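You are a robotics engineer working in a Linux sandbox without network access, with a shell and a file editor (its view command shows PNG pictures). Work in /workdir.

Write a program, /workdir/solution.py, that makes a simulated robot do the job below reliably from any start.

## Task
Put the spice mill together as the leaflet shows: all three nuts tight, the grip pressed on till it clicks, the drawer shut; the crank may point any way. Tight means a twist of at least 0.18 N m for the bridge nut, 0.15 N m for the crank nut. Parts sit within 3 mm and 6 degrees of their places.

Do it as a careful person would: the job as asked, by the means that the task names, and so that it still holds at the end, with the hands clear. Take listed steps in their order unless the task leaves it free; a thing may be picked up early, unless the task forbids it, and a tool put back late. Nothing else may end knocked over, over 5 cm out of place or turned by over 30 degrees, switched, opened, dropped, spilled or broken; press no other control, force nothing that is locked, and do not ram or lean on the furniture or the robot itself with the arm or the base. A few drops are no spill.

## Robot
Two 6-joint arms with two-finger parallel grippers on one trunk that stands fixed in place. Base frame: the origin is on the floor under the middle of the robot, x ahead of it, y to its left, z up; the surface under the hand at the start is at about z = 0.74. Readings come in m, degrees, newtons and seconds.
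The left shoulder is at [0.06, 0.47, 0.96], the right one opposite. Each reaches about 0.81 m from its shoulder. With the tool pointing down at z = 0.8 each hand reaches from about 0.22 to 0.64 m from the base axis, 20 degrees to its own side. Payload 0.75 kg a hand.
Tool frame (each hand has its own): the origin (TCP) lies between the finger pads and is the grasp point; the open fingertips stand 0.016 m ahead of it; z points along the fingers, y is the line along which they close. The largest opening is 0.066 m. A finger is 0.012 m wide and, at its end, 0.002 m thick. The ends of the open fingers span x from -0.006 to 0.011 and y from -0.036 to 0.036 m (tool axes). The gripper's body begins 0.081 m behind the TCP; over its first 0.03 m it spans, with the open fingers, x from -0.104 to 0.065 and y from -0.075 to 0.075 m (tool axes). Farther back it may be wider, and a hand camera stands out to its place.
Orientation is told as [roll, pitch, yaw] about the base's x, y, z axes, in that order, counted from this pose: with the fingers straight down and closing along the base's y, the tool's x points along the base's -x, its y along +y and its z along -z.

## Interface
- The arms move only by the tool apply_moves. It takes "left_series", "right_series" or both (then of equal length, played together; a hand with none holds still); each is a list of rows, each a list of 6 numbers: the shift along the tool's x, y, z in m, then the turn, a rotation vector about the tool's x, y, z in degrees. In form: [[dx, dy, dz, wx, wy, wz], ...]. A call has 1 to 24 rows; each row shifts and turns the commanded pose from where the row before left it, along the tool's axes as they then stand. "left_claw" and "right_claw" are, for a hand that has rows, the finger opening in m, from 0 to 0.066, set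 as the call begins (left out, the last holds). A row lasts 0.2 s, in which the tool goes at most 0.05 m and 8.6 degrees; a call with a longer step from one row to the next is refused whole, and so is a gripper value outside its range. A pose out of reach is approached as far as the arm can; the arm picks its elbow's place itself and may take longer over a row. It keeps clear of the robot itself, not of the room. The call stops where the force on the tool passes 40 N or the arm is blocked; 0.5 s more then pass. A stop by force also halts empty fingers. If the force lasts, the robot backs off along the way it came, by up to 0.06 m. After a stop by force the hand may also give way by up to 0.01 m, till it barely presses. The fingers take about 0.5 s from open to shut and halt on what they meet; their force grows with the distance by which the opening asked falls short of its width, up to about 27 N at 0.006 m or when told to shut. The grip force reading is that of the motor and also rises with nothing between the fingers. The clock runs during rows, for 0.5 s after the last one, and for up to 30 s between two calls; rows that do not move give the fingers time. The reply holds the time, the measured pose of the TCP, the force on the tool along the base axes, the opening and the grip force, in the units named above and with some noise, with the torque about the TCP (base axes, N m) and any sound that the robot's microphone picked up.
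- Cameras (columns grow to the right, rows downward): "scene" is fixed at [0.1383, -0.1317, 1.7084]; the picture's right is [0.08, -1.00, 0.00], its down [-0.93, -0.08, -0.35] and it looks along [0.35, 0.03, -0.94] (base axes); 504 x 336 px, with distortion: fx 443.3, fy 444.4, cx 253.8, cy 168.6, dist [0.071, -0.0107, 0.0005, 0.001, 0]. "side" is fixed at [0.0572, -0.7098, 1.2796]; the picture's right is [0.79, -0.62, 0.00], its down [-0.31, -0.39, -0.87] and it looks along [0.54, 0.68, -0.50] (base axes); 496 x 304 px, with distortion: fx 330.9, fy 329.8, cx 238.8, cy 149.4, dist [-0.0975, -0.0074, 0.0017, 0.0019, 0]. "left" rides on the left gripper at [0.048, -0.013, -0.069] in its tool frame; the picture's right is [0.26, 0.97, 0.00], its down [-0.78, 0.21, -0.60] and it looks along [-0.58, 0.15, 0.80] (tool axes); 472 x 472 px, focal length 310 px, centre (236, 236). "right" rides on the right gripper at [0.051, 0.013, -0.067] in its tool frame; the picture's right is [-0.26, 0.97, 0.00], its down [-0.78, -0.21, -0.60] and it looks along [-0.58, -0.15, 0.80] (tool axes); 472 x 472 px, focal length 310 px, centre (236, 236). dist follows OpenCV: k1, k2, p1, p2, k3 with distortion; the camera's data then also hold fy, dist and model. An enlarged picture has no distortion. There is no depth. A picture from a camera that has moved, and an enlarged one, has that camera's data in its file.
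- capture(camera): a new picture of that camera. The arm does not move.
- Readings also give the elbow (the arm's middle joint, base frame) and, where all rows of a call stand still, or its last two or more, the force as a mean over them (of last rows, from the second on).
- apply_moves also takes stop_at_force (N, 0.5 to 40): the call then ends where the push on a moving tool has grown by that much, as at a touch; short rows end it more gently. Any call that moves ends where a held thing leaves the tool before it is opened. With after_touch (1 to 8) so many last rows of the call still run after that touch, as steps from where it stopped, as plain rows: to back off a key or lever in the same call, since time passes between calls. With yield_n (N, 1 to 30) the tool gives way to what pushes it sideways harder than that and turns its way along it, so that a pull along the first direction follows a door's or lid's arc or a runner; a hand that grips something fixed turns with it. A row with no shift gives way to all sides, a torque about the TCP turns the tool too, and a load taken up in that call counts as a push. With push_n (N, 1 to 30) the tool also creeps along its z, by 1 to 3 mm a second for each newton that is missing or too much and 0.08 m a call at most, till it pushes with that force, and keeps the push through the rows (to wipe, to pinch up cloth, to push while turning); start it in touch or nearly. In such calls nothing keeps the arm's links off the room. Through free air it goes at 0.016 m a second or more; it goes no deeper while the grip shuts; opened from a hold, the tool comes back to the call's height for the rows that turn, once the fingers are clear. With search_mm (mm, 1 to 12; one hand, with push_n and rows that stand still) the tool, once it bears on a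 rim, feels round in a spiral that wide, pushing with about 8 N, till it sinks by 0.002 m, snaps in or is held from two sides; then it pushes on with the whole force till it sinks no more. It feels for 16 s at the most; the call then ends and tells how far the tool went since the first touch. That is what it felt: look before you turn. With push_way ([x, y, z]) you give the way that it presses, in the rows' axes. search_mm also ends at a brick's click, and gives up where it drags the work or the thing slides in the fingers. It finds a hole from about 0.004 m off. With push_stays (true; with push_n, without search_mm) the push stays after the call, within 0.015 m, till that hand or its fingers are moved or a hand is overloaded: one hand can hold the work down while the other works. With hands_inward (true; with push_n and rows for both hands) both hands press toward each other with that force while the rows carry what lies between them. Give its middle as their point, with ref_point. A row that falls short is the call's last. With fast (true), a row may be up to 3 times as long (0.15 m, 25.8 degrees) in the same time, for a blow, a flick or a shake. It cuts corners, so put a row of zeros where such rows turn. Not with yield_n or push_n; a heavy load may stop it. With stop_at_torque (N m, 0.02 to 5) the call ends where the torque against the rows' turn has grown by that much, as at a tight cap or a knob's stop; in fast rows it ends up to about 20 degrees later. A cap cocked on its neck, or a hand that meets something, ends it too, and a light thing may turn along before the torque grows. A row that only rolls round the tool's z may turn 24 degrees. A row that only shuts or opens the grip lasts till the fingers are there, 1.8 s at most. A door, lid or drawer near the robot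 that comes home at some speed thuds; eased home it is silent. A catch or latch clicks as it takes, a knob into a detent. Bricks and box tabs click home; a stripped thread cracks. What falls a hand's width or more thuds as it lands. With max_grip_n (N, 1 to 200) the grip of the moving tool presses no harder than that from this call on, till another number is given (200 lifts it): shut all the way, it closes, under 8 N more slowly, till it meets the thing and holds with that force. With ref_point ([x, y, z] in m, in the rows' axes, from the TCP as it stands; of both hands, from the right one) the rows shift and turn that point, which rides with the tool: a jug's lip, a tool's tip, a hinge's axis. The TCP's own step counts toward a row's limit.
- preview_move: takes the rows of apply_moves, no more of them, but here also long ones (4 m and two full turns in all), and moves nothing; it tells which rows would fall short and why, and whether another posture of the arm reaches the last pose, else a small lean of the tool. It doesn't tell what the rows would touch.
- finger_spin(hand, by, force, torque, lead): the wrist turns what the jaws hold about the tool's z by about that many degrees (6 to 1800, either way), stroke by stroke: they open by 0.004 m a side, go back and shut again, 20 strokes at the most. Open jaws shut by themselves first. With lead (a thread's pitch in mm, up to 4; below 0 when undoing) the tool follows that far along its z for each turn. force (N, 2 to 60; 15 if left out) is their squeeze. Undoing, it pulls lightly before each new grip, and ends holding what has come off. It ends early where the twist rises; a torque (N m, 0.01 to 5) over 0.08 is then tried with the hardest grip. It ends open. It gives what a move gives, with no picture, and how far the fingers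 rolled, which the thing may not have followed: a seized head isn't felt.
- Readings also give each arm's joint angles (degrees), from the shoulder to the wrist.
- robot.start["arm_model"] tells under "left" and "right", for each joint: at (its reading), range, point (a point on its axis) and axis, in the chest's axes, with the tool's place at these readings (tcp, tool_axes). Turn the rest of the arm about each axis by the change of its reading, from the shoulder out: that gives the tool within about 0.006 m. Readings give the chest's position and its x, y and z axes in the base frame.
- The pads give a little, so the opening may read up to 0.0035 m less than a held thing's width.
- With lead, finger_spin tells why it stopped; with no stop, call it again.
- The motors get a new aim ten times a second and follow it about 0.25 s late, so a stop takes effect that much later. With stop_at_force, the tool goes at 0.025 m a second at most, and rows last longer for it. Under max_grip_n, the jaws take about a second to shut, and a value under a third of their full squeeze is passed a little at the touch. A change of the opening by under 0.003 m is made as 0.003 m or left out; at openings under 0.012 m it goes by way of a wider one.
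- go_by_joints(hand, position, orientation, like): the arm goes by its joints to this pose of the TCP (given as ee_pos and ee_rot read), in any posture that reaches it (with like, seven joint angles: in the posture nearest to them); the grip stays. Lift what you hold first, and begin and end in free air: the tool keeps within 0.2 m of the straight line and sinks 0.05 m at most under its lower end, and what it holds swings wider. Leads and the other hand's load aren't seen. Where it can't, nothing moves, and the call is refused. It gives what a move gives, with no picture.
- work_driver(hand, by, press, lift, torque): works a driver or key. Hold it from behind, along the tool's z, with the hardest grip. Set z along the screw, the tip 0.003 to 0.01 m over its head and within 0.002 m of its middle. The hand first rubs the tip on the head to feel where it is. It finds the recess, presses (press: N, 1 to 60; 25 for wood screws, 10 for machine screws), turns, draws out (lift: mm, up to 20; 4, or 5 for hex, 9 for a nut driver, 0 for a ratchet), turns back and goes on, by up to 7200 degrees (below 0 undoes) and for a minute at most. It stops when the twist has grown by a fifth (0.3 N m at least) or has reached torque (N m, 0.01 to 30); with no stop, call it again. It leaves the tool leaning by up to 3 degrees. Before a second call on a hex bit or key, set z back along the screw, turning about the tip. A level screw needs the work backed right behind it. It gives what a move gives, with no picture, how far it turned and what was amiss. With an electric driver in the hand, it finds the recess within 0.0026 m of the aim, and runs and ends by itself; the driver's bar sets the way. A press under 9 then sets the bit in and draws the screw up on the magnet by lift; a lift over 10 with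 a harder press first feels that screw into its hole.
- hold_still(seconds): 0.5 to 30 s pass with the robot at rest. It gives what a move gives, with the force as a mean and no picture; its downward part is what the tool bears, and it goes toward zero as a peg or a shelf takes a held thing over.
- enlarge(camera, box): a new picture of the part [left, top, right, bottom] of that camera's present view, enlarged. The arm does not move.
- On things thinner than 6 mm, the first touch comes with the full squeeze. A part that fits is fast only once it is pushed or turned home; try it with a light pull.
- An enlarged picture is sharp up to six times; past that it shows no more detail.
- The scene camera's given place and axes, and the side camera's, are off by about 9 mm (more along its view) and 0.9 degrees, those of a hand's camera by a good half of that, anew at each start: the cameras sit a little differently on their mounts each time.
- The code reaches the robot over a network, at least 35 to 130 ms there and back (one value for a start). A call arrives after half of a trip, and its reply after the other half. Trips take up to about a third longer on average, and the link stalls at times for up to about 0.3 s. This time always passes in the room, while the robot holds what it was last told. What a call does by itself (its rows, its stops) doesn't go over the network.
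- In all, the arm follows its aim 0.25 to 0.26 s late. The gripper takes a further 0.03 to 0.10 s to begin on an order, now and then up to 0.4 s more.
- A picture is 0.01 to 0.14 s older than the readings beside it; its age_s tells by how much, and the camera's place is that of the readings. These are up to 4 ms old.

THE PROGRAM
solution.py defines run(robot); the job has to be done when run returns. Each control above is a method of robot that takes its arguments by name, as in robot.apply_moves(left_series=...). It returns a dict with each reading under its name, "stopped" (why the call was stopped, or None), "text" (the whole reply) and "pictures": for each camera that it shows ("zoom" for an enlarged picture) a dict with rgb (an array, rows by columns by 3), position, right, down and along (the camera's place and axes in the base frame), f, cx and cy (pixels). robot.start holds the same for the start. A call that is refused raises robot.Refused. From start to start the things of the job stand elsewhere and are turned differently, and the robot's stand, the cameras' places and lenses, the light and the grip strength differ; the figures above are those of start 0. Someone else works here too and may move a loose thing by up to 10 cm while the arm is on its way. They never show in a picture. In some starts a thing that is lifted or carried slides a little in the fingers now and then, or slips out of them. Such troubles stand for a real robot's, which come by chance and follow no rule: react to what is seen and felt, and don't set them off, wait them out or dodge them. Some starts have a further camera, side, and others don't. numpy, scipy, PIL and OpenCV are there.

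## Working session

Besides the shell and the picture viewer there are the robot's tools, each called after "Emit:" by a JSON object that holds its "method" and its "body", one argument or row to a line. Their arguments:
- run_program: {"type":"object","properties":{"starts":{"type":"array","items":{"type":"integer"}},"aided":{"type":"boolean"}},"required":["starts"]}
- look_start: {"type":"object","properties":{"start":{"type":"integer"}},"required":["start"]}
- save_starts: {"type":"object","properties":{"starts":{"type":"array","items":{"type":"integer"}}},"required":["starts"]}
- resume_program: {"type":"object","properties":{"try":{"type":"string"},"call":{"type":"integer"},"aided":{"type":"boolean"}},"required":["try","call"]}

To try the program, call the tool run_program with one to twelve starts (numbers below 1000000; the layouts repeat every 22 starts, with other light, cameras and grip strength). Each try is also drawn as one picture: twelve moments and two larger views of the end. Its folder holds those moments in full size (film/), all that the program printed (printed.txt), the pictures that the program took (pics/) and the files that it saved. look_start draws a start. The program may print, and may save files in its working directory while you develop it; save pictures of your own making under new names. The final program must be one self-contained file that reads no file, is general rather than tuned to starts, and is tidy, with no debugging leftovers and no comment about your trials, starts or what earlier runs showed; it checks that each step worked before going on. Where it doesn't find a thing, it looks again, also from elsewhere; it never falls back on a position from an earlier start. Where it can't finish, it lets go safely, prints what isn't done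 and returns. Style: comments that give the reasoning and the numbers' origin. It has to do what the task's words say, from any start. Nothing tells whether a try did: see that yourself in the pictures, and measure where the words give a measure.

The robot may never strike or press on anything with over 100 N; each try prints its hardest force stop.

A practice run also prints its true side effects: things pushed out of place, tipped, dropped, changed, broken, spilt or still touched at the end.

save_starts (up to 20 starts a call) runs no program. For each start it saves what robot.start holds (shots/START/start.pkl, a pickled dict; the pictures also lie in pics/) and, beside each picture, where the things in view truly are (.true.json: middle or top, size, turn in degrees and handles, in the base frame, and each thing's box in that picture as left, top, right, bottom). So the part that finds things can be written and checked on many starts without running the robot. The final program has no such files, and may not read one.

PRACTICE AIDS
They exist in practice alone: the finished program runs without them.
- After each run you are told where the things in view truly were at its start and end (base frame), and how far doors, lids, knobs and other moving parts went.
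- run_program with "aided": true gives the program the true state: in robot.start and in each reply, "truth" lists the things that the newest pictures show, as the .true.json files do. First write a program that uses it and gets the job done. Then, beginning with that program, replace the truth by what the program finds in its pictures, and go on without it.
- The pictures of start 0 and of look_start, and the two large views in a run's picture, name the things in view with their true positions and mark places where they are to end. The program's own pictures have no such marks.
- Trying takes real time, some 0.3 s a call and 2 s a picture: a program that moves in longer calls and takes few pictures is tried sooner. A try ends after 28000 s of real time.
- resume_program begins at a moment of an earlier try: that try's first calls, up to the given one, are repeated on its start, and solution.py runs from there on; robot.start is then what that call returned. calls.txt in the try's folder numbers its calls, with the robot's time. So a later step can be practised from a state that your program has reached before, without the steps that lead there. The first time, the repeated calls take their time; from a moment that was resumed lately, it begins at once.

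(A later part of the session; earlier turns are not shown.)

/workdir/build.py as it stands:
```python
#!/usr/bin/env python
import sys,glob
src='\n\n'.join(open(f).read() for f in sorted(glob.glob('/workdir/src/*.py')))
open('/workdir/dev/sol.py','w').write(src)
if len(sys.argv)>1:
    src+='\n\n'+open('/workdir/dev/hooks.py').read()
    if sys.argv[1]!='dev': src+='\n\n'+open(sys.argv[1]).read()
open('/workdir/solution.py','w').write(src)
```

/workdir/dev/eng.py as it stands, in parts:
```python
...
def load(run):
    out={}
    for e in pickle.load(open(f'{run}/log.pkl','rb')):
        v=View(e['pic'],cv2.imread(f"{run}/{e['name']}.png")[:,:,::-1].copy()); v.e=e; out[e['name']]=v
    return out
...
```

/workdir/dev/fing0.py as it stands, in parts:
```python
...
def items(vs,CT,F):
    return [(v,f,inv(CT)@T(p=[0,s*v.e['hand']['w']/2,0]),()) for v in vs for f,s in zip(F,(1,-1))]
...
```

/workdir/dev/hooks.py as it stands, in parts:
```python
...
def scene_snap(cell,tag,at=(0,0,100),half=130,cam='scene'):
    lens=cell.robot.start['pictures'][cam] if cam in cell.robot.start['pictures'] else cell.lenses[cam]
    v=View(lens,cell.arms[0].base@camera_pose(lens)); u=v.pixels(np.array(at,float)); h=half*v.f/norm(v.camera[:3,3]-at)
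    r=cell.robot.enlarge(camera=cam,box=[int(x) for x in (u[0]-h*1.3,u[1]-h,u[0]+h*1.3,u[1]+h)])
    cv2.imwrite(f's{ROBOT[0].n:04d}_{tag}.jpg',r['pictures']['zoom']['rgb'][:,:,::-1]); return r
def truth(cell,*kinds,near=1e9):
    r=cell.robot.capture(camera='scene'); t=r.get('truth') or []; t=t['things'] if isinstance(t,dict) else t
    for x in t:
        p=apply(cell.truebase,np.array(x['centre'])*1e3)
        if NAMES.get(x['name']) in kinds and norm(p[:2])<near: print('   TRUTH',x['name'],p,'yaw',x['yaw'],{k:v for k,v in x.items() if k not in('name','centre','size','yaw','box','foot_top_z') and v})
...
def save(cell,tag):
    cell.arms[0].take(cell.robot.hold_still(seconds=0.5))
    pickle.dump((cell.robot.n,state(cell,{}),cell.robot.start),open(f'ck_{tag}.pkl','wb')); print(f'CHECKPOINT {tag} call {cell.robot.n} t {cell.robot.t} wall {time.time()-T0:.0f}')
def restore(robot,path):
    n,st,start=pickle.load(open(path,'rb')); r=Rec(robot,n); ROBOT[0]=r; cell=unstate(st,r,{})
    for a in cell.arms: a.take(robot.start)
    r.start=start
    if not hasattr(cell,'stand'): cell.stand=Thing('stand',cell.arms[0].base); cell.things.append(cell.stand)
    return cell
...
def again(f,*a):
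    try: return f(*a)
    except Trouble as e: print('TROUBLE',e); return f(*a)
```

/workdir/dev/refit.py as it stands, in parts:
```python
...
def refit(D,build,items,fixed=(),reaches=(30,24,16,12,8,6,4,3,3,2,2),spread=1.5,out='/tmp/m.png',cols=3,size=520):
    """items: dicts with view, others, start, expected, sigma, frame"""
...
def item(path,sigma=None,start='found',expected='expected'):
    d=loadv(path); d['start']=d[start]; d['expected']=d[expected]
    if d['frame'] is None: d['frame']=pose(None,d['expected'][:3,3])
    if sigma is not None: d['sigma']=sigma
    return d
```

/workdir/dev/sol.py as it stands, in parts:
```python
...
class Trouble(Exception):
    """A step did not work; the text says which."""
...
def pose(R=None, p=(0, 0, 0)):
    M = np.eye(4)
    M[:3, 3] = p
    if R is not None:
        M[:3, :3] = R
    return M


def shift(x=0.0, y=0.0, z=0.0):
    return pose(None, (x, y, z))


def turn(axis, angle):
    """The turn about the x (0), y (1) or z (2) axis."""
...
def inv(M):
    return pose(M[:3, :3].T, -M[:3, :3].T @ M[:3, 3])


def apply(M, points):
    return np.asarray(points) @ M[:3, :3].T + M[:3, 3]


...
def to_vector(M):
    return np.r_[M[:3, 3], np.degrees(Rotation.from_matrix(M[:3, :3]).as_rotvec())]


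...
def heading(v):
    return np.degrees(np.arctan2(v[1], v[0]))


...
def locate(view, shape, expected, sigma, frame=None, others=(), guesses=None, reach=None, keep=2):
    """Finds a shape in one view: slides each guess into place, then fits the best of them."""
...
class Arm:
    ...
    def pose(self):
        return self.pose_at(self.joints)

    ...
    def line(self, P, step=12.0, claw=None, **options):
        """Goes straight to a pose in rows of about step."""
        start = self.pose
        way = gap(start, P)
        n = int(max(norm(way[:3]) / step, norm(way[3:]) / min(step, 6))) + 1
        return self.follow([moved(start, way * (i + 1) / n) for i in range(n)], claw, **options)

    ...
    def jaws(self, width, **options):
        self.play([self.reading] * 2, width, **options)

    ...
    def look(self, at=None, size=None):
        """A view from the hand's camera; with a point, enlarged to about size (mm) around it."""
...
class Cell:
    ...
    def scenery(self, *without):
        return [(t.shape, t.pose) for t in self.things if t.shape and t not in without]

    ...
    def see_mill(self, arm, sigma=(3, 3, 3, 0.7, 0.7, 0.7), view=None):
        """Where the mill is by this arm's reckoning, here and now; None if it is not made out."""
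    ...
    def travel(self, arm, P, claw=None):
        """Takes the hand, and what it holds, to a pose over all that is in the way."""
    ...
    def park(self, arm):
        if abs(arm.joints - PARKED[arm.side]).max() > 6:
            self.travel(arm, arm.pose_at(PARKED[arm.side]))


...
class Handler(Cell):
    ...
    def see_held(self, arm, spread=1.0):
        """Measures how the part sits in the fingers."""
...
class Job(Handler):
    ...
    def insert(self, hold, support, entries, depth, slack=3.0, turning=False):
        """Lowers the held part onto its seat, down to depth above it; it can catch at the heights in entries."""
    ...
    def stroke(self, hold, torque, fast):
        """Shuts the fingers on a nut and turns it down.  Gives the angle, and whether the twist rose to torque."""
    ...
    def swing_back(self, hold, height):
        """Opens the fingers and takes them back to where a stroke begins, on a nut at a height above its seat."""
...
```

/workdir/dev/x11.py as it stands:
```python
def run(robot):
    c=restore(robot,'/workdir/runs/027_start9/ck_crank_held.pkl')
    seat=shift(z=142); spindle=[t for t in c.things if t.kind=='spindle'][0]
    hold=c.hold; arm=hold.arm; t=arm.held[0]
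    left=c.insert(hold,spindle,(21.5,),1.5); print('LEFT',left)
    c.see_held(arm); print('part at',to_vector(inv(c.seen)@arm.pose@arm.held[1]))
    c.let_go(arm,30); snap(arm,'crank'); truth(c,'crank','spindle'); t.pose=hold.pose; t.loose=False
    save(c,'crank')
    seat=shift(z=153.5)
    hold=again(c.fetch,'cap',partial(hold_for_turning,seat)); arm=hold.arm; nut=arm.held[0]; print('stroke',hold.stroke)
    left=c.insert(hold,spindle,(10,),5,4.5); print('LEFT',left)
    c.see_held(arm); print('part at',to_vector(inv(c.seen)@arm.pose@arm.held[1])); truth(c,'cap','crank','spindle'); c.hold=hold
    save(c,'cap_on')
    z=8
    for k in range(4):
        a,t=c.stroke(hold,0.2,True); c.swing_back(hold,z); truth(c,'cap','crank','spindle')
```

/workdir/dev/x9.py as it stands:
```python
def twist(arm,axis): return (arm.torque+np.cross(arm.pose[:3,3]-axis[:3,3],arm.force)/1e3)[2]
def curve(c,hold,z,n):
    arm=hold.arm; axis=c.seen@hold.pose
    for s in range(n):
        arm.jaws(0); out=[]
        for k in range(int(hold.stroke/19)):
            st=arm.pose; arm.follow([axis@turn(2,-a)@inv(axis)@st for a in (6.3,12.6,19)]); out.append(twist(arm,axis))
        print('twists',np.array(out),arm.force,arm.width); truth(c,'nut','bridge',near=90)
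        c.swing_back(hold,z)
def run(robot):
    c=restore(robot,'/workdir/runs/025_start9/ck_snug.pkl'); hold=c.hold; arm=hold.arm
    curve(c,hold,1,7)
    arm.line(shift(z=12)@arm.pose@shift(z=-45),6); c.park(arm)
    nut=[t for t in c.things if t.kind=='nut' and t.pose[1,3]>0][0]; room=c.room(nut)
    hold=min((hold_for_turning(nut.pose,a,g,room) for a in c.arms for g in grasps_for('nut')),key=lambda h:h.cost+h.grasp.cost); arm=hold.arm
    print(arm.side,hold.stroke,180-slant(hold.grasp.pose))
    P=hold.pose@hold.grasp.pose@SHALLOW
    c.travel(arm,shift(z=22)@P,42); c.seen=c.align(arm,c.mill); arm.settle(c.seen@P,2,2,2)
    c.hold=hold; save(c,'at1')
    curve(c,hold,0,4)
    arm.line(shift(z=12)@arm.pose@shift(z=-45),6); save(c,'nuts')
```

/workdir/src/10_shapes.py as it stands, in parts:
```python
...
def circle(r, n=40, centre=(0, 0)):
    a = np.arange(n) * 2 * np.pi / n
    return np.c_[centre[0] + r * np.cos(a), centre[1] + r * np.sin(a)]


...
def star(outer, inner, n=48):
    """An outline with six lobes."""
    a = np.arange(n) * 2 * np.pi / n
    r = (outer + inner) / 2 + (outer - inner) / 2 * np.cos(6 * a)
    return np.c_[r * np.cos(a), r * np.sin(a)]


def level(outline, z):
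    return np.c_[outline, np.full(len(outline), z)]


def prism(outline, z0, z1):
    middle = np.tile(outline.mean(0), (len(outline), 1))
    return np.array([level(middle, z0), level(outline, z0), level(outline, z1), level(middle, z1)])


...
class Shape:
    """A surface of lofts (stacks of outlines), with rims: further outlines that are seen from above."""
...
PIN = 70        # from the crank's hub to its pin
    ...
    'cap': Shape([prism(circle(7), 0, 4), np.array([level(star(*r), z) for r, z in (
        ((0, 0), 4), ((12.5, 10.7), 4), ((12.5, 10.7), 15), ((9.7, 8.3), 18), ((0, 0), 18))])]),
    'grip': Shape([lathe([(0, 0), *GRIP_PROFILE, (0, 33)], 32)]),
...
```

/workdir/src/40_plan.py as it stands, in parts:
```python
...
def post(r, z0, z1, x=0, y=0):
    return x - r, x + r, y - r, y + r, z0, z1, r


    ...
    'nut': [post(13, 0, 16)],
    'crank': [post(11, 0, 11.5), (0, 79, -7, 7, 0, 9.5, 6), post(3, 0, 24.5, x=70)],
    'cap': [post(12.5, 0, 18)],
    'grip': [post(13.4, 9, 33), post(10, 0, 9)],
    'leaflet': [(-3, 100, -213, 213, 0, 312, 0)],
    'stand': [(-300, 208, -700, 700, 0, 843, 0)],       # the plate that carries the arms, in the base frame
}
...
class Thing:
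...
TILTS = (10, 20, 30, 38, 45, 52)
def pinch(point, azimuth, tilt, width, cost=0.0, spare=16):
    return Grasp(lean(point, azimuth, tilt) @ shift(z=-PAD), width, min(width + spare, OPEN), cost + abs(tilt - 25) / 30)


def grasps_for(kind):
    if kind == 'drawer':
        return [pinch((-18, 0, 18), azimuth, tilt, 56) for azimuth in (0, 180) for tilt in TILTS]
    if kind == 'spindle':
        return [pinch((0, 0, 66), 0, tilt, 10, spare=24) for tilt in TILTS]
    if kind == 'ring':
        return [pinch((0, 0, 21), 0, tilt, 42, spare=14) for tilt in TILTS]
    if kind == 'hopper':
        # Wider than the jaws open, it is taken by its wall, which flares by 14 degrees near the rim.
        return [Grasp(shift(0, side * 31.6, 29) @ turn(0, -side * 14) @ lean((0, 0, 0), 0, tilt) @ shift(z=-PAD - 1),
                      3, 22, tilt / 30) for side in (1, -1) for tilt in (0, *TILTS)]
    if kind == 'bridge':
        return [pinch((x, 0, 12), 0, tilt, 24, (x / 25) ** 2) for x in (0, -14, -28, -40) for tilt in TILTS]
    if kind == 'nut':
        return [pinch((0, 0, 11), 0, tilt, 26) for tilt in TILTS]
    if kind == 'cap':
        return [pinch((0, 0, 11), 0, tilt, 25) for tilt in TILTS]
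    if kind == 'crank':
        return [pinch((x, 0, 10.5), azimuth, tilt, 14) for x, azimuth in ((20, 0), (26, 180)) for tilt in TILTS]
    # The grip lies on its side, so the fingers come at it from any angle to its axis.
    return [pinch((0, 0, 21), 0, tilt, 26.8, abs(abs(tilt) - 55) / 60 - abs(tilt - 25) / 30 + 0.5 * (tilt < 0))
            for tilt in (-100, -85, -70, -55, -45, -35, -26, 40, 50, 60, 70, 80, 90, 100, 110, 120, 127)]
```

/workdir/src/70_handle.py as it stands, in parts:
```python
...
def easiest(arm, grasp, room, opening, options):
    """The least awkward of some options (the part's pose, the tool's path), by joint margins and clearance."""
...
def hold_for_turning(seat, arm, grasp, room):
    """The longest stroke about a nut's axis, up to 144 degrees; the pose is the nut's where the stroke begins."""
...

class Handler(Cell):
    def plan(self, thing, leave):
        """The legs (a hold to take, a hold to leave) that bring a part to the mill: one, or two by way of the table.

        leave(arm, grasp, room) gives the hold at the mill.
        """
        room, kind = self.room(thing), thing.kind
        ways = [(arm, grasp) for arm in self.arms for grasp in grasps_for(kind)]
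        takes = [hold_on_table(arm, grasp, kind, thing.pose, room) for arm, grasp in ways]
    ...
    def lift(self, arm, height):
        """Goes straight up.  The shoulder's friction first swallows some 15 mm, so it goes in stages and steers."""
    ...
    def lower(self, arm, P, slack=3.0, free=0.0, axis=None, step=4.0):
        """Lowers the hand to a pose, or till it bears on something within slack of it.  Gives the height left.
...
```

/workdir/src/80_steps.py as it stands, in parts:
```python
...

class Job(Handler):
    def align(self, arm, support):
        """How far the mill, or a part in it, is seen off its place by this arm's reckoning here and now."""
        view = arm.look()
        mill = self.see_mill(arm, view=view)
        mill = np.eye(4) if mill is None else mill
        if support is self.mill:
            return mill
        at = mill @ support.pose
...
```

View /tmp/m.png

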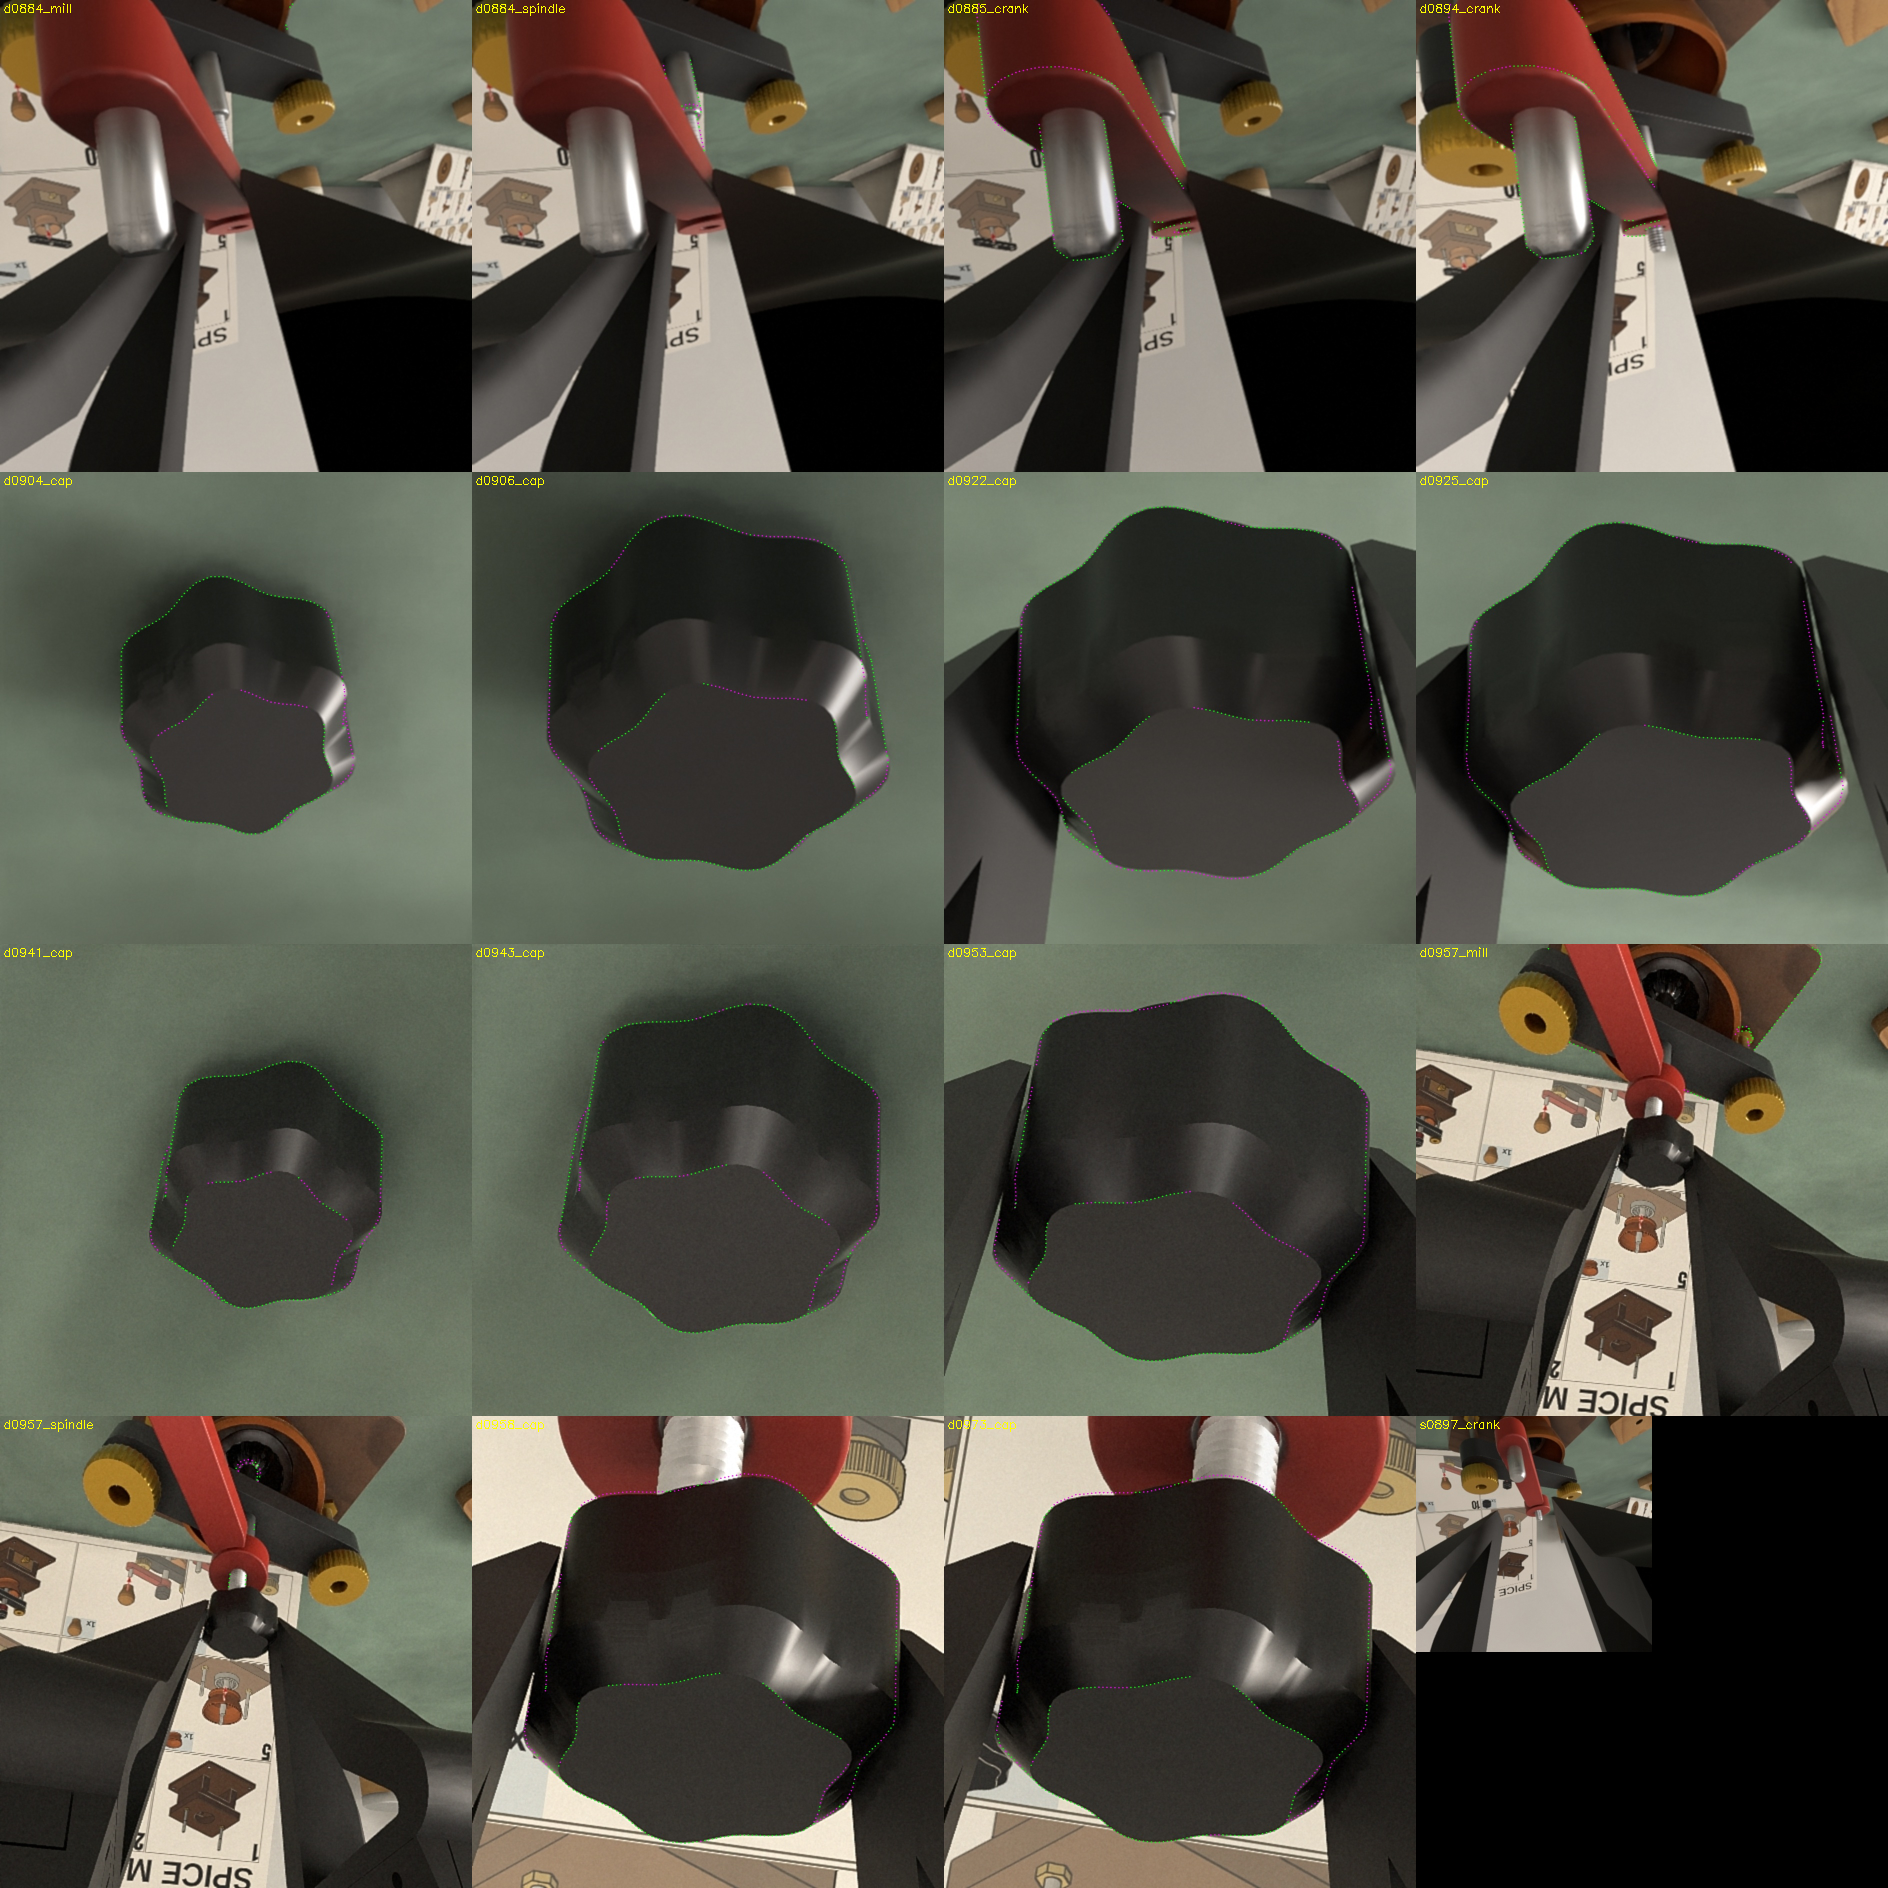

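```bash
cd /workdir && cat > dev/rf_cap.py <<'E'
from refit import *
R='/workdir/runs/028_start9/v%04d_cap.pkl'
its=[item(R%n,(3,3,0.4,.3,.3,3)) for n in (904,906,941,943)]
def back(it,k):
    c=it['view'].camera[:3,3]; top=apply(it['start'],(0,0,14)); it['start']=it['expected']=shift(*(top-c)*k)@it['start']
for it in its:
    c=it['view'].camera[:3,3]; top=apply(it['start'],(0,0,14)); back(it,it['start'][2,3]/(c-top)[2]); print(to_vector(it['start']))
h=[item(R%n,(2,0.5,2,2,5,2)) for n in (922,953,958)]
for it in h: back(it,0.02)
D=dict(ro=12.7,ri=11,zb=4,zc=15,to=10,ti=8.6,h=18,rc=7)
def b(d): return Shape([prism(circle(d.rc),0,d.zb),np.array([level(star(*r),z) for r,z in (((0,0),d.zb),((d.ro,d.ri),d.zb),((d.ro,d.ri),d.zc),((d.to,d.ti),d.h),((0,0),d.h))])])
refit(D,b,its+h,('h','rc'),cols=4,size=460)
E
cd dev && python rf_cap.py
```

```text
[ -28.82 -162.97    0.     -0.03   -0.19   50.69]
[ -28.6  -162.89    0.      0.21   -0.22   51.12]
[-189.64  -90.98    0.      0.04   -0.19  -59.72]
[-189.91  -91.08    0.     -0.13   -0.23  -59.6 ]
{'ro': 13.06, 'ri': 11.2, 'zb': 3.94, 'zc': 15.02, 'to': 10.05, 'ti': 8.63, 'h': 18.0, 'rc': 7.0}
0.63 [-0.1  -0.07  0.11  0.01  0.01 -0.45] [ -28.93 -163.04    0.11   -0.02   -0.19   50.24]
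0.51 [-0.32 -0.19  0.41  0.03 -0.02 -0.99] [ -28.89 -163.12    0.42    0.22   -0.25   50.13]
0.64 [ 0.09 -0.08 -0.09  0.01  0.02  0.09] [-189.56  -91.05   -0.09    0.04   -0.17  -59.63]
0.62 [ 0.18 -0.17 -0.18  0.02  0.03  0.01] [-189.74  -91.24   -0.18   -0.12   -0.2   -59.58]
0.87 [-0.33 -0.03  0.41 -0.36  0.71 -0.13] [ -30.12 -163.13   28.06    0.02   -0.34   50.5 ]
0.87 [-0.55  0.21  0.75  0.26  0.25  0.08] [-190.5   -92.66   27.23   -0.08   -0.06  -59.79]
0.86 [-0.67  0.23  0.91  0.03  0.39  0.2 ] [  1.98   3.98 166.4    0.55   0.97   8.95]
```

View /tmp/m.png

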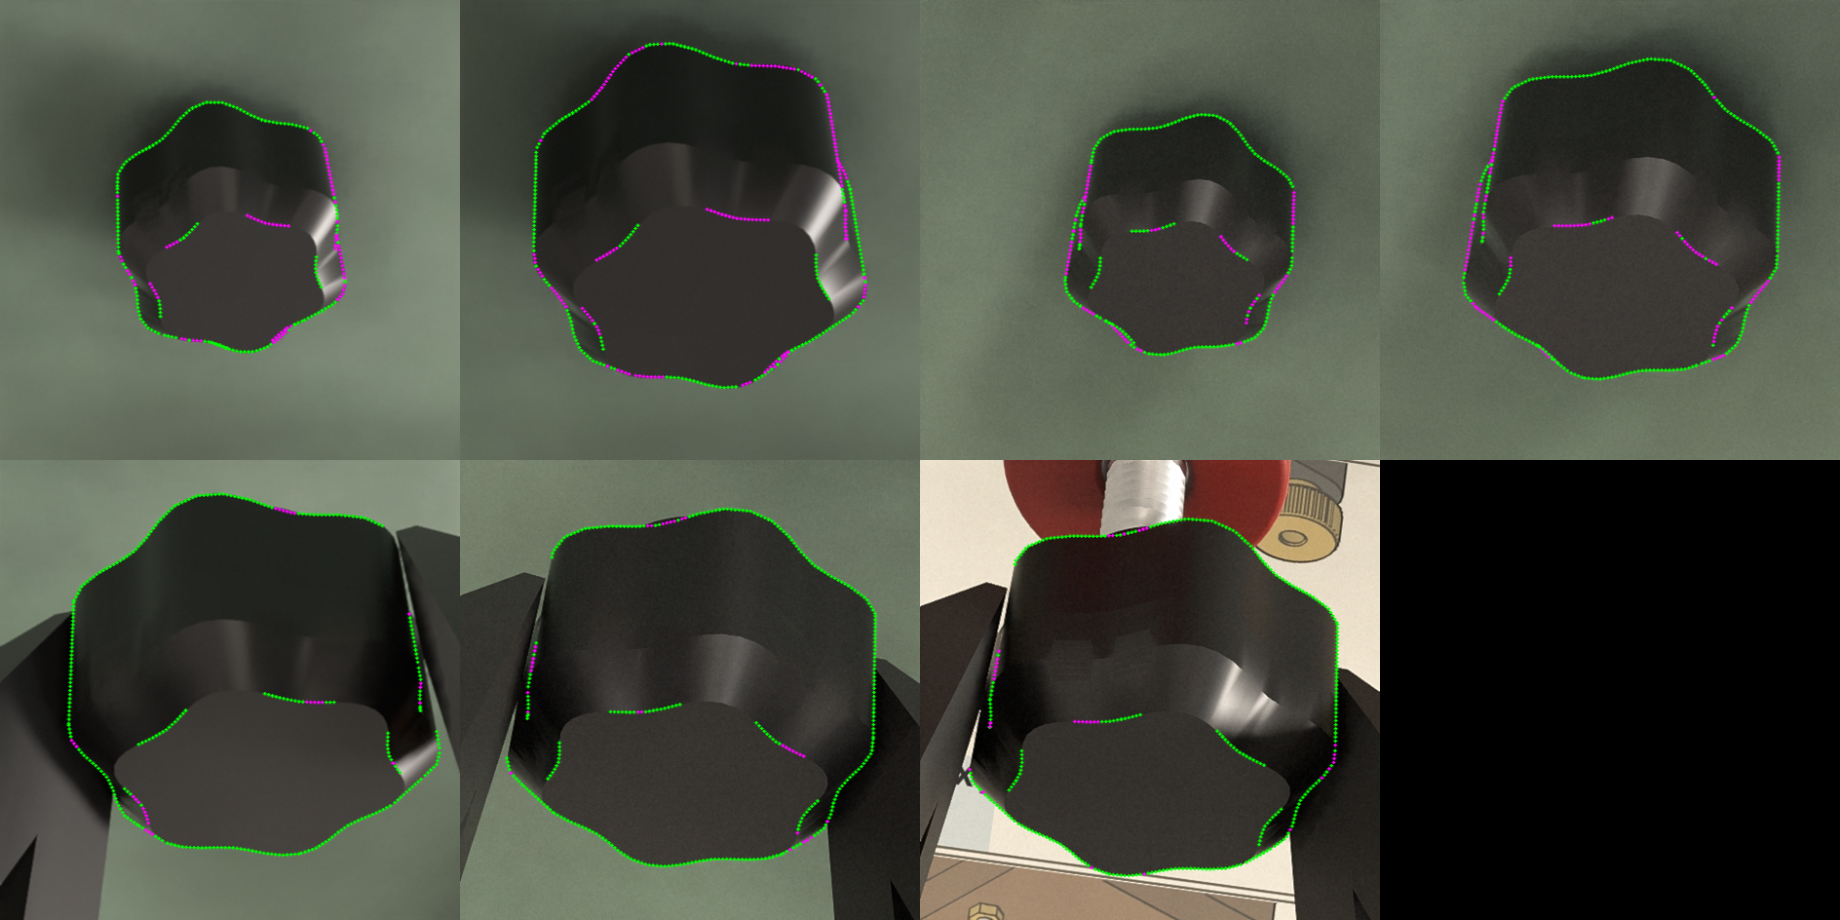

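```bash
cd /workdir && python - <<'E'
p='/workdir/src/10_shapes.py'; s=open(p).read()
s=s.replace("((0, 0), 4), ((12.5, 10.7), 4), ((12.5, 10.7), 15), ((9.7, 8.3), 18), ((0, 0), 18))","((0, 0), 4), ((13.07, 11.2), 4), ((13.07, 11.2), 15), ((10.06, 8.63), 18), ((0, 0), 18))")
open(p,'w').write(s)
p='/workdir/src/40_plan.py'; s=open(p).read()
s=s.replace("'cap': [post(12.5, 0, 18)]","'cap': [post(13, 0, 18)]").replace("tilt, 25) for tilt in TILTS]","tilt, 26) for tilt in TILTS]").replace("post(3, 0, 24.5, x=70)","post(3.5, 0, 25, x=PIN)")
open(p,'w').write(s)
open('/workdir/dev/x11.py','w').write('''
def run(robot):
    c=restore(robot,'/workdir/runs/028_start9/ck_crank.pkl')
    spindle=[t for t in c.things if t.kind=='spindle'][0]
    seat=shift(z=153.5)
    hold=again(c.fetch,'cap',partial(hold_for_turning,seat)); arm=hold.arm; nut=arm.held[0]; print('stroke',hold.stroke)
    c.hold=hold; save(c,'cap_held')
    left=c.insert(hold,spindle,(10,),5,4.5); print('LEFT',left)
    c.see_held(arm); print('part at',to_vector(inv(c.seen)@arm.pose@arm.held[1])); truth(c,'cap','crank','spindle'); c.hold=hold
    save(c,'cap_on')
    z=8
    for k in range(6):
        a,t=c.stroke(hold,0.2,True); c.swing_back(hold,z); truth(c,'cap','crank','spindle')
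    save(c,'cap6')
''')
E
./build.py dev/x11.py
```

```text
(no output)
```

Emit:
{"method": "resume_program", "body": {
  "try": "028_start9",
  "call": 899,
  "aided": true
}}

```text
start 9: the program ran to its end; ended at 1422 s after 106 calls; force stops 0; side effects: none; picture: runs/029_start9/film.png
truly, at the start (base frame, m): spice drawer middle [0.352, 0.106, 0.756], turned 100.0 degrees; burr spindle middle [0.499, 0.277, 0.805], turned -103.0 degrees; ring burr middle [0.298, 0.246, 0.753], turned -163.0 degrees; copper hopper middle [0.479, 0.4, 0.757], turned -138.0 degrees; mill bridge middle [0.352, -0.193, 0.747], turned 40.0 degrees; mill crank middle [0.503, -0.181, 0.752], turned 138.0 degrees; bridge nut middle [0.427, -0.095, 0.748], turned -69.0 degrees; bridge nut middle [0.268, -0.071, 0.748], turned 22.0 degrees; crank nut middle [0.507, -0.082, 0.749], turned -9.0 degrees; crank grip middle [0.291, 0.023, 0.752], turned -125.0 degrees; spindle block middle [0.499, 0.277, 0.749], turned -103.0 degrees
truly, at the end (base frame, m): spice drawer middle [0.352, 0.106, 0.756], turned 100.0 degrees; burr spindle middle [0.537, 0.08, 0.845], turned -38.0 degrees; ring burr middle [0.536, 0.08, 0.811], turned -58.0 degrees; copper hopper middle [0.536, 0.081, 0.831], turned 159.0 degrees; mill bridge middle [0.537, 0.08, 0.855], turned 89.0 degrees; mill crank middle [0.558, 0.053, 0.893], turned -53.0 degrees; bridge nut middle [0.537, 0.128, 0.87], turned -151.0 degrees; bridge nut middle [0.537, 0.032, 0.87], turned 29.0 degrees; crank nut middle [0.537, 0.08, 0.91], turned -179.0 degrees; crank grip middle [0.291, 0.023, 0.752], turned -125.0 degrees; leaflet middle [0.777, 0.001, 0.873], turned -74.0 degrees; spindle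 block middle [0.492, 0.279, 0.749], turned -103.0 degrees; cacao vial middle [0.527, -0.62, 0.784], turned -69.0 degrees
2.6]
    sink [-0.43  0.48  4.47 -0.31 -0.11  0.13] 11.8 [-4.1  3.8 -1.6]
    sink [ 0.42  0.38  3.43 -0.47 -0.34  0.01] 13.8 [ 1.  -2.4  4.5]
    sink [ 0.42  0.38  3.43 -0.47 -0.34  0.01] 16.8 [-2.8  4.4  2.5]
    sink [ 0.64  0.11  3.3  -0.54 -0.46 -0.02] 19.6 [-3.   1.6  6.5]
LEFT 3.303312365461352
   see 972 cap 0.81 n281 d [-0.25  0.03  0.11  0.49  1.23 -0.1 ]
part at [  0.73  -0.19 162.24  -0.     0.8    8.47]
   TRUTH burr spindle [  0.23  -0.33 106.  ] yaw -123.0 {'tilt': 1}
   TRUTH mill crank [-24.77 -23.33 154.  ] yaw -138.0 {'tilt': 5}
   TRUTH crank nut [  1.23  -0.33 171.  ] yaw 69.0 {'tilt': 1}
CHECKPOINT cap_on call 974 t 1368.2 wall 91
   stroke -101.0 [-3.6  3.5  1.9] [0.08 0.01 0.03] 23.8
   back [-0.52 -2.96 -0.85 -0.3   0.35 -0.49] [ 2.  -0.6  1.2]
   TRUTH burr spindle [  0.23  -0.33 105.  ] yaw -129.0 {}
   TRUTH mill crank [-27.77 -20.33 153.  ] yaw -144.0 {'tilt': 6}
   TRUTH crank nut [  0.23  -0.33 171.  ] yaw -33.0 {}
   stroke -102.0 [-4.2  3.8 -1.4] [ 0.01 -0.08  0.03] 23.4
   back [ 3.58  0.66  4.99 -0.75 -0.34 -0.1 ] [ 1.5 -1.   0.9]
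   TRUTH burr spindle [  0.23  -0.33 105.  ] yaw 133.0 {}
   TRUTH mill crank [-15.77  29.67 154.  ] yaw 118.0 {'tilt': 6}
   TRUTH crank nut [  0.23  -0.33 171.  ] yaw -131.0 {}
   stroke -102.0 [-2.5  2.6  0.1] [-0.02 -0.09  0.  ] 23.4
   back [-1.08 -1.17 -0.18 -0.11  0.39 -0.29] [ 1.4 -1.2  0.4]
   TRUTH burr spindle [  0.23  -0.33 105.  ] yaw 93.0 {}
   TRUTH mill crank [  7.23  32.67 153.  ] yaw 78.0 {'tilt': 6}
   TRUTH crank nut [  0.23  -0.33 171.  ] yaw 128.0 {}
   stroke -102.0 [-0.7 -0.8 -0.1] [-0.05 -0.26 -0.01] 23.8
   back [ 0.5  -1.07  5.02 -0.75  0.68 -0.44] [ 2.1 -1.4  1. ]
   TRUTH burr spindle [  0.23  -0.33 105.  ] yaw 63.0 {}
   TRUTH mill crank [ 23.23  24.67 153.  ] yaw 47.0 {'tilt': 6}
   TRUTH crank nut [  0.23  -0.33 170.  ] yaw 25.0 {}
   stroke -102.0 [-4.5  1.9 -3.8] [-0.02 -0.05  0.01] 23.2
   back [ 1.77 -0.47  4.78 -0.4  -0.17 -0.18] [ 2.  -0.5  1.1]
   TRUTH burr spindle [  0.23  -0.33 105.  ] yaw 12.0 {}
   TRUTH mill crank [ 34.23  -2.33 153.  ] yaw -4.0 {'tilt': 6}
   TRUTH crank nut [  0.23  -0.33 170.  ] yaw -77.0 {}
   stroke -102.0 [-0.6  1.   0.2] [-0.02 -0.25  0.06] 23.8
   back [-1.01 -3.39  5.78 -0.75  0.28 -0.45] [ 0.7 -0.7  0.9]
   TRUTH burr spindle [  0.23  -0.33 105.  ] yaw -38.0 {}
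   TRUTH mill crank [ 21.23 -27.33 153.  ] yaw -53.0 {'tilt': 6}
   TRUTH crank nut [  0.23  -0.33 170.  ] yaw -179.0 {}
CHECKPOINT cap6 call 1005 t 1422.5 wall 140
```

```bash
cd /workdir && cat dev/off.py dev/pl0.py dev/pl2.py dev/od.py; cd dev; python - <<'E'
import pickle,numpy as np
L=pickle.load(open('layouts.pkl','rb'))
for i,l in L.items():
    m=np.array(l['mill'][:2]); print(i,m.round(),[int(np.hypot(*(m-(60,y)))) for y in (470,-470)])
print(L[0])
E
```

```text
from od import *
class Fake:
    def __init__(s,i): s.start=pickle.load(open(f'/workdir/shots/{i}/start.pkl','rb'))
def cell_for(i,cls=None):
    c=(cls or globals().get('Job',Handler))(Fake(i)); p,th=over(i); W=inv(th[0][1])
    if not any(k=='block' for k,M in th): th+=[('block',M@shift(z=-18)) for k,M in th if k=='spindle']
    for a in c.arms: a.base=W
    c.base=W
    for k,M in th[1:]: c.things.append(Thing(k,W@M))
    M=pickle.load(open('/workdir/dev/leaf.pkl','rb'))[i]; c.things.append(Thing('leaflet',shift(-3,0,-4.3)@M))
    return c
from off import *
SEATS=[('drawer',shift(-55,0,7.5),(-40,0,12)),('spindle',shift(z=58),30),('ring',shift(z=67),103),('hopper',shift(z=74),96),('bridge',shift(z=109)@turn(2,90),61),('nut',shift(0,48,122),20),('nut',shift(0,-48,122),20),('crank',shift(z=142),28),('cap',shift(z=153.5),20),('grip',None,24)]
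for i in map(int,sys.argv[1:]) if sys.argv[1:] else range(20):
    c=cell_for(i); line=f'{i:2d} '; used=[]; t0=time.time()
    for k,seat,rise in SEATS:
        t=[t for t in c.things if t.kind==k and t not in used][0]; line+=f'|{k[:3]} '
        if k=='grip': seat=crank@shift(70,0,9.5)
        goals=[seat@turn(2,a) for a in (spins(k) if k!='crank' else range(0,360,20))]
        try:
            legs=c.plan(t,goals,rise if k=='drawer' else (0,0,rise)); seat=legs[-1][1].pose
            for a,b in legs: line+=f'{a.arm.side[0].upper()}{180-slant(a.grasp.pose):.0f}:{a.cost:.1f},{b.cost:.1f}'
        except Trouble as e: line+='XX'+str(e)[7:15]
        t.pose=seat if k!='drawer' else shift(-6,0,7.5); used.append(t)
        if k=='crank': crank=seat
    print(line,f'{time.time()-t0:.0f}s',flush=True)
from off import *
np.set_printoptions(precision=0)
for a in sys.argv[1:]:
    i,k=a.split(':'); c=cell_for(int(i)); order=['drawer','spindle','ring','hopper','bridge','nut','crank','cap','grip']
    c.things=[t for t in c.things if t.kind not in order[:order.index(k)]]
    t=[t for t in c.things if t.kind==k][0]; room=c.room(t); print(a,t.pose[:3,3],'head',round(heading(t.pose[:2,2 if k=='grip' else 0])),[(round(norm((t.pose[:3,3]-arm.shoulder)[:2])),round(heading(t.pose[:3,3]-arm.shoulder))) for arm in c.arms])
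    rows=[]
    for arm in c.arms:
        for g in grasps_for(k):
            for s in spins(k):
                P=t.pose@turn(2,s)@g.pose
                if abs(P[2,1])<.3 and P[2,2]<-.3:
                    path=[P,P@shift(z=-18),P@shift(z=-55),shift(z=25)@P]; m=min(arm.margin(x) for x in path)
                    if m>-15: cl=[room.clearance(x,g.opening) for x in path]; rows.append((min(m,min(cl)-2.5),arm.side,round(180-slant(P)),round(heading(P[:2,2])),g.pose[:3,3],arm.joints_for(P),round(m),np.array(cl)))
    for r in sorted(rows,key=lambda r:-r[0])[:3]: print('   ',*r[1:])
import sys,glob,pickle; sys.path.insert(0,'/workdir/dev')
from sol import *
np.set_printoptions(precision=2,suppress=True,linewidth=200)
LAY=pickle.load(open('/workdir/dev/layouts.pkl','rb'))
NAMES={'spice drawer':'drawer','burr spindle':'spindle','ring burr':'ring','copper hopper':'hopper','mill bridge':'bridge','mill crank':'crank','bridge nut':'nut','crank nut':'cap','crank grip':'grip','spindle block':'block'}
def truth_pose(t):
    k=NAMES[t['name']]; c=np.array(t['centre'])*1e3; M=shift(c[0],c[1],740)@turn(2,t['yaw'])
    if k=='drawer': M=M@turn(2,90)@shift(9)
    if k=='crank': M=M@shift(-34)
    if k=='spindle': M=M@shift(z=18)
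    if k=='grip': M=M@shift(z=12)@turn(1,75)@shift(z=-16.5)
    return k,M
def over(i):
    p,t,raw=pickle.load(open(glob.glob(f'/workdir/runs/01[123]_start{i}/over.pkl')[0],'rb'))
    t=t['things'] if isinstance(t,dict) else t
    m=LAY[i]['mill']
    return p,[('mill',shift(m[0],m[1],740))]+[truth_pose(x) for x in t if x['name'] in NAMES]
def draw(view,items,im=None,sc=1):
    im=cv2.resize(view.rgb[:,:,::-1],None,fx=sc,fy=sc,interpolation=cv2.INTER_CUBIC) if im is None else im
    for shape,M,*oth in items:
        P,n=view.outline(shape,M,oth[0] if oth else (),4)
        if len(P)==0: continue
        u=view.pixels(P); off,w=view.nearest_edges(u,n,2)
        for p,o,k in zip(u,off,w): cv2.circle(im,tuple(np.int32(((p+0.5)*sc-0.5)*8)),6,(0,255,0) if abs(o)<1 and k>0.3 else (255,0,255),-1,cv2.LINE_AA,3)
    return im
def sheet(ims,cols,out,sc=1):
    ims=[cv2.resize(i,None,fx=sc,fy=sc,interpolation=cv2.INTER_AREA) for i in ims]
    h=max(i.shape[0] for i in ims); w=max(i.shape[1] for i in ims); M=np.zeros(((len(ims)+cols-1)//cols*h,cols*w,3),np.uint8)
    for k,i in enumerate(ims): r,c=divmod(k,cols); M[r*h:r*h+i.shape[0],c*w:c*w+i.shape[1]]=i
    cv2.imwrite(out,M)
0 [ 485. -120.] [727, 550]
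1 [483.  29.] [611, 654]
2 [585. -70.] [753, 660]
3 [ 585. -122.] [790, 630]
4 [585. -19.] [717, 691]
5 [538.  29.] [650, 690]
6 [436.  28.] [580, 623]
7 [536.  27.] [650, 687]
8 [586. -19.] [718, 692]
9 [537.  80.] [615, 728]
10 [586. -20.] [718, 692]
11 [537. -69.] [719, 623]
12 [534.  29.] [647, 688]
13 [ 537. -123.] [760, 589]
14 [485.  79.] [577, 694]
15 [587. -20.] [719, 693]
16 [532.  31.] [644, 688]
17 [488.  78.] [580, 695]
18 [583. -16.] [714, 692]
19 [438.  31.] [579, 627]
{'mill': (np.float64(484.90158947524975), np.float64(-120.14614814543076), 0), 'things': [{'name': 'spice drawer', 'centre': [0.489, 0.187, 0.756], 'size': [0.058, 0.089, 0.032], 'yaw': 121.0, 'tilt': 0, 'foot_top_z': [0.74, 0.772], 'box': [287, 214, 334, 274]}, {'name': 'burr spindle', 'centre': [0.508, 0.016, 0.805], 'size': [0.026, 0.026, 0.117], 'yaw': -104.0, 'tilt': 0, 'foot_top_z': [0.747, 0.864], 'box': [187, 235, 206, 301]}, {'name': 'ring burr', 'centre': [0.604, -0.128, 0.753], 'size': [0.042, 0.042, 0.026], 'yaw': 87.0, 'tilt': 0, 'foot_top_z': [0.74, 0.766], 'box': [98, 273, 108, 290]}, {'name': 'copper hopper', 'centre': [0.29, -0.075, 0.757], 'size': [0.068, 0.068, 0.034], 'yaw': 169.0, 'tilt': 0, 'foot_top_z': [0.74, 0.774], 'box': [94, 9, 170, 95]}, {'name': 'mill bridge', 'centre': [0.481, -0.279, 0.747], 'size': [0.12, 0.024, 0.014], 'yaw': 179.0, 'tilt': 0, 'foot_top_z': [0.74, 0.754]}, {'name': 'mill crank', 'centre': [0.335, -0.318, 0.752], 'size': [0.09, 0.022, 0.025], 'yaw': 172.0, 'tilt': 0, 'foot_top_z': [0.74, 0.765]}, {'name': 'bridge nut', 'centre': [0.603, -0.278, 0.748], 'size': [0.026, 0.026, 0.016], 'yaw': -23.0, 'tilt': 0, 'foot_top_z': [0.74, 0.756]}, {'name': 'bridge nut', 'centre': [0.423, -0.005, 0.748], 'size': [0.026, 0.026, 0.016], 'yaw': -66.0, 'tilt':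 0, 'foot_top_z': [0.74, 0.756], 'box': [179, 174, 201, 195]}, {'name': 'crank nut', 'centre': [0.319, -0.226, 0.749], 'size': [0.025, 0.025, 0.018], 'yaw': -112.0, 'tilt': 0, 'foot_top_z': [0.74, 0.758]}, {'name': 'crank grip', 'centre': [0.47, -0.332, 0.752], 'size': [0.027, 0.027, 0.033], 'yaw': 180.0, 'tilt': 75, 'foot_top_z': [0.729, 0.774]}, {'name': 'spindle block', 'centre': [0.508, 0.016, 0.749], 'size': [0.07, 0.07, 0.018], 'yaw': -104.0, 'tilt': 0, 'foot_top_z': [0.74, 0.758], 'box': [166, 209, 228, 265]}]}
```

```bash
cd /workdir
grep CHECK runs/029_start9/printed.txt; python - <<'E'
p='/workdir/src/40_plan.py'; s=open(p).read()
s=s.replace("""    'stand': [(-300""","""    'hand': [(-14, 11, -23, 23, -2, 16, 3), (-24, 17, -39, 39, -35, -2, 10), (-32, 32, -42, 42, -81, -35, 10),
             (-24, 24, -76, 76, -107, -80, 0), (24, 66, -24, 24, -92, -66, 0), (-36, 36, -34, 34, -240, -107, 10),
             (-110, -34, -34, 34, -152, -103, 0)],      # one that stays at the mill, in its tool's frame
    'stand': [(-300""")
open(p,'w').write(s)
p='/workdir/src/70_handle.py'; s=open(p).read()
s=s.replace("""class Handler(Cell):""","""def hold_for_steadying(crank, arm, room):
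    \"\"\"The open fingers astride the crank's end: they keep it from turning but leave it free to rise.\"\"\"
    holds = []
    for tilt in (38, 45, 52, 60):
        grasp = pinch((58, 0, 3), 180, tilt, 14, spare=12)
        P = crank @ grasp.pose
        holds.append(easiest(arm, grasp, room, grasp.opening, [(crank, [P, shift(z=35) @ P])]))
    return min(holds, key=lambda h: h.cost)


class Handler(Cell):""")
open(p,'w').write(s)
p='/workdir/src/80_steps.py'; s=open(p).read()
s+='''
    def see_fitted(self, arm, thing, sigma):
        """Looks at a part on the mill.  Gives the fit, with its pose as it is against the mill in the same picture."""
        view = arm.look()
        mill = self.see_mill(arm, view=view)
        mill = np.eye(4) if mill is None else mill
        others = [(shape, mill @ M) for shape, M in self.scenery(thing)]
        found = locate(view, thing.shape, mill @ thing.pose, sigma, others=others)
        found.pose = inv(mill) @ found.pose
        return found

    def steady(self, crank, arm):
        """Puts a hand astride the crank, where it stays, in the other's way."""
        room = self.room(crank)
        hold = hold_for_steadying(crank.pose, arm, room)
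        if hold.cost == np.inf:
            raise Trouble('the crank is out of reach')
        self.travel(arm, shift(z=45) @ crank.pose @ hold.grasp.pose, 40)
        arm.line(shift(z=35) @ crank.pose @ hold.grasp.pose, 6)
        crank.pose = crank.pose @ turn(1, 5)
        found = self.see_fitted(arm, crank, (2, 2, 2, 2, 2, 5))
        crank.pose = shift(z=CRANK_SEAT) @ turn(2, heading(found.pose[:2, 0]))
        self.lower(arm, crank.pose @ hold.grasp.pose, step=8)
        arm.jaws(hold.grasp.opening)
        self.things.append(Thing('hand', arm.pose))
'''
s=s.replace("class Job(Handler):","CRANK_SEAT, CAP_SEAT = 142, 153.7\n\n\nclass Job(Handler):")
open(p,'w').write(s)
open('/workdir/dev/x11.py','w').write('''
def twist(arm,axis): return (arm.torque+np.cross(arm.pose[:3,3]-axis[:3,3],arm.force)/1e3)[2]
def run(robot):
    c=restore(robot,'/workdir/runs/029_start9/ck_cap_held.pkl'); hold=c.hold; arm=hold.arm; cap=arm.held[0]
    spindle=[t for t in c.things if t.kind=='spindle'][0]; crank=[t for t in c.things if t.kind=='crank'][0]
    other=[a for a in c.arms if a is not arm][0]; c.park(arm)
    c.steady(crank,other); truth(c,'crank')
    seat=shift(z=153.7); t0=time.time()
    hold=hold_for_turning(seat,arm,hold.grasp,c.room(cap)); print('stroke',hold.stroke,heading(hold.pose[:2,0]),time.time()-t0)
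    left=c.insert(hold,spindle,(10,),5,4.5); print('LEFT',left)
    c.see_held(arm); print('part at',to_vector(inv(c.seen)@arm.pose@arm.held[1])); truth(c,'cap','crank','spindle'); c.hold=hold
    z=8.3; n=0
    for k in range(50):
        a,t=c.stroke(hold,0.2,z>1); z-=a/360; print('tw',round(twist(arm,seat),2),t,'z',round(z,1)); c.swing_back(hold,max(z,0)); n+=t
        if k%4==0 or z<1:
            truth(c,'cap','crank','spindle'); cap.pose=shift(z=max(z,0))@seat@turn(2,heading(hold.pose[:2,0])-a); 
            if k%4==0: print(to_vector(c.see_fitted(arm,cap,(.7,.7,2,.5,.5,10)).pose))
        if k==1: scene_snap(c,'both',(0,0,200),200)
        if n==3: break
        if k==24: save(c,'cap24')
    cap.pose=seat; cap.loose=False
    arm.line(shift(z=12)@arm.pose@shift(z=-45),6); c.park(arm); c.things.pop(); c.lift(other,35); c.park(other); truth(c,'cap','crank','spindle')
    save(c,'cap')
''')
E
./build.py dev/x11.py
```

```text
CHECKPOINT cap_held call 956 t 1349.4 wall 68
CHECKPOINT cap_on call 974 t 1368.2 wall 91
CHECKPOINT cap6 call 1005 t 1422.5 wall 140
```

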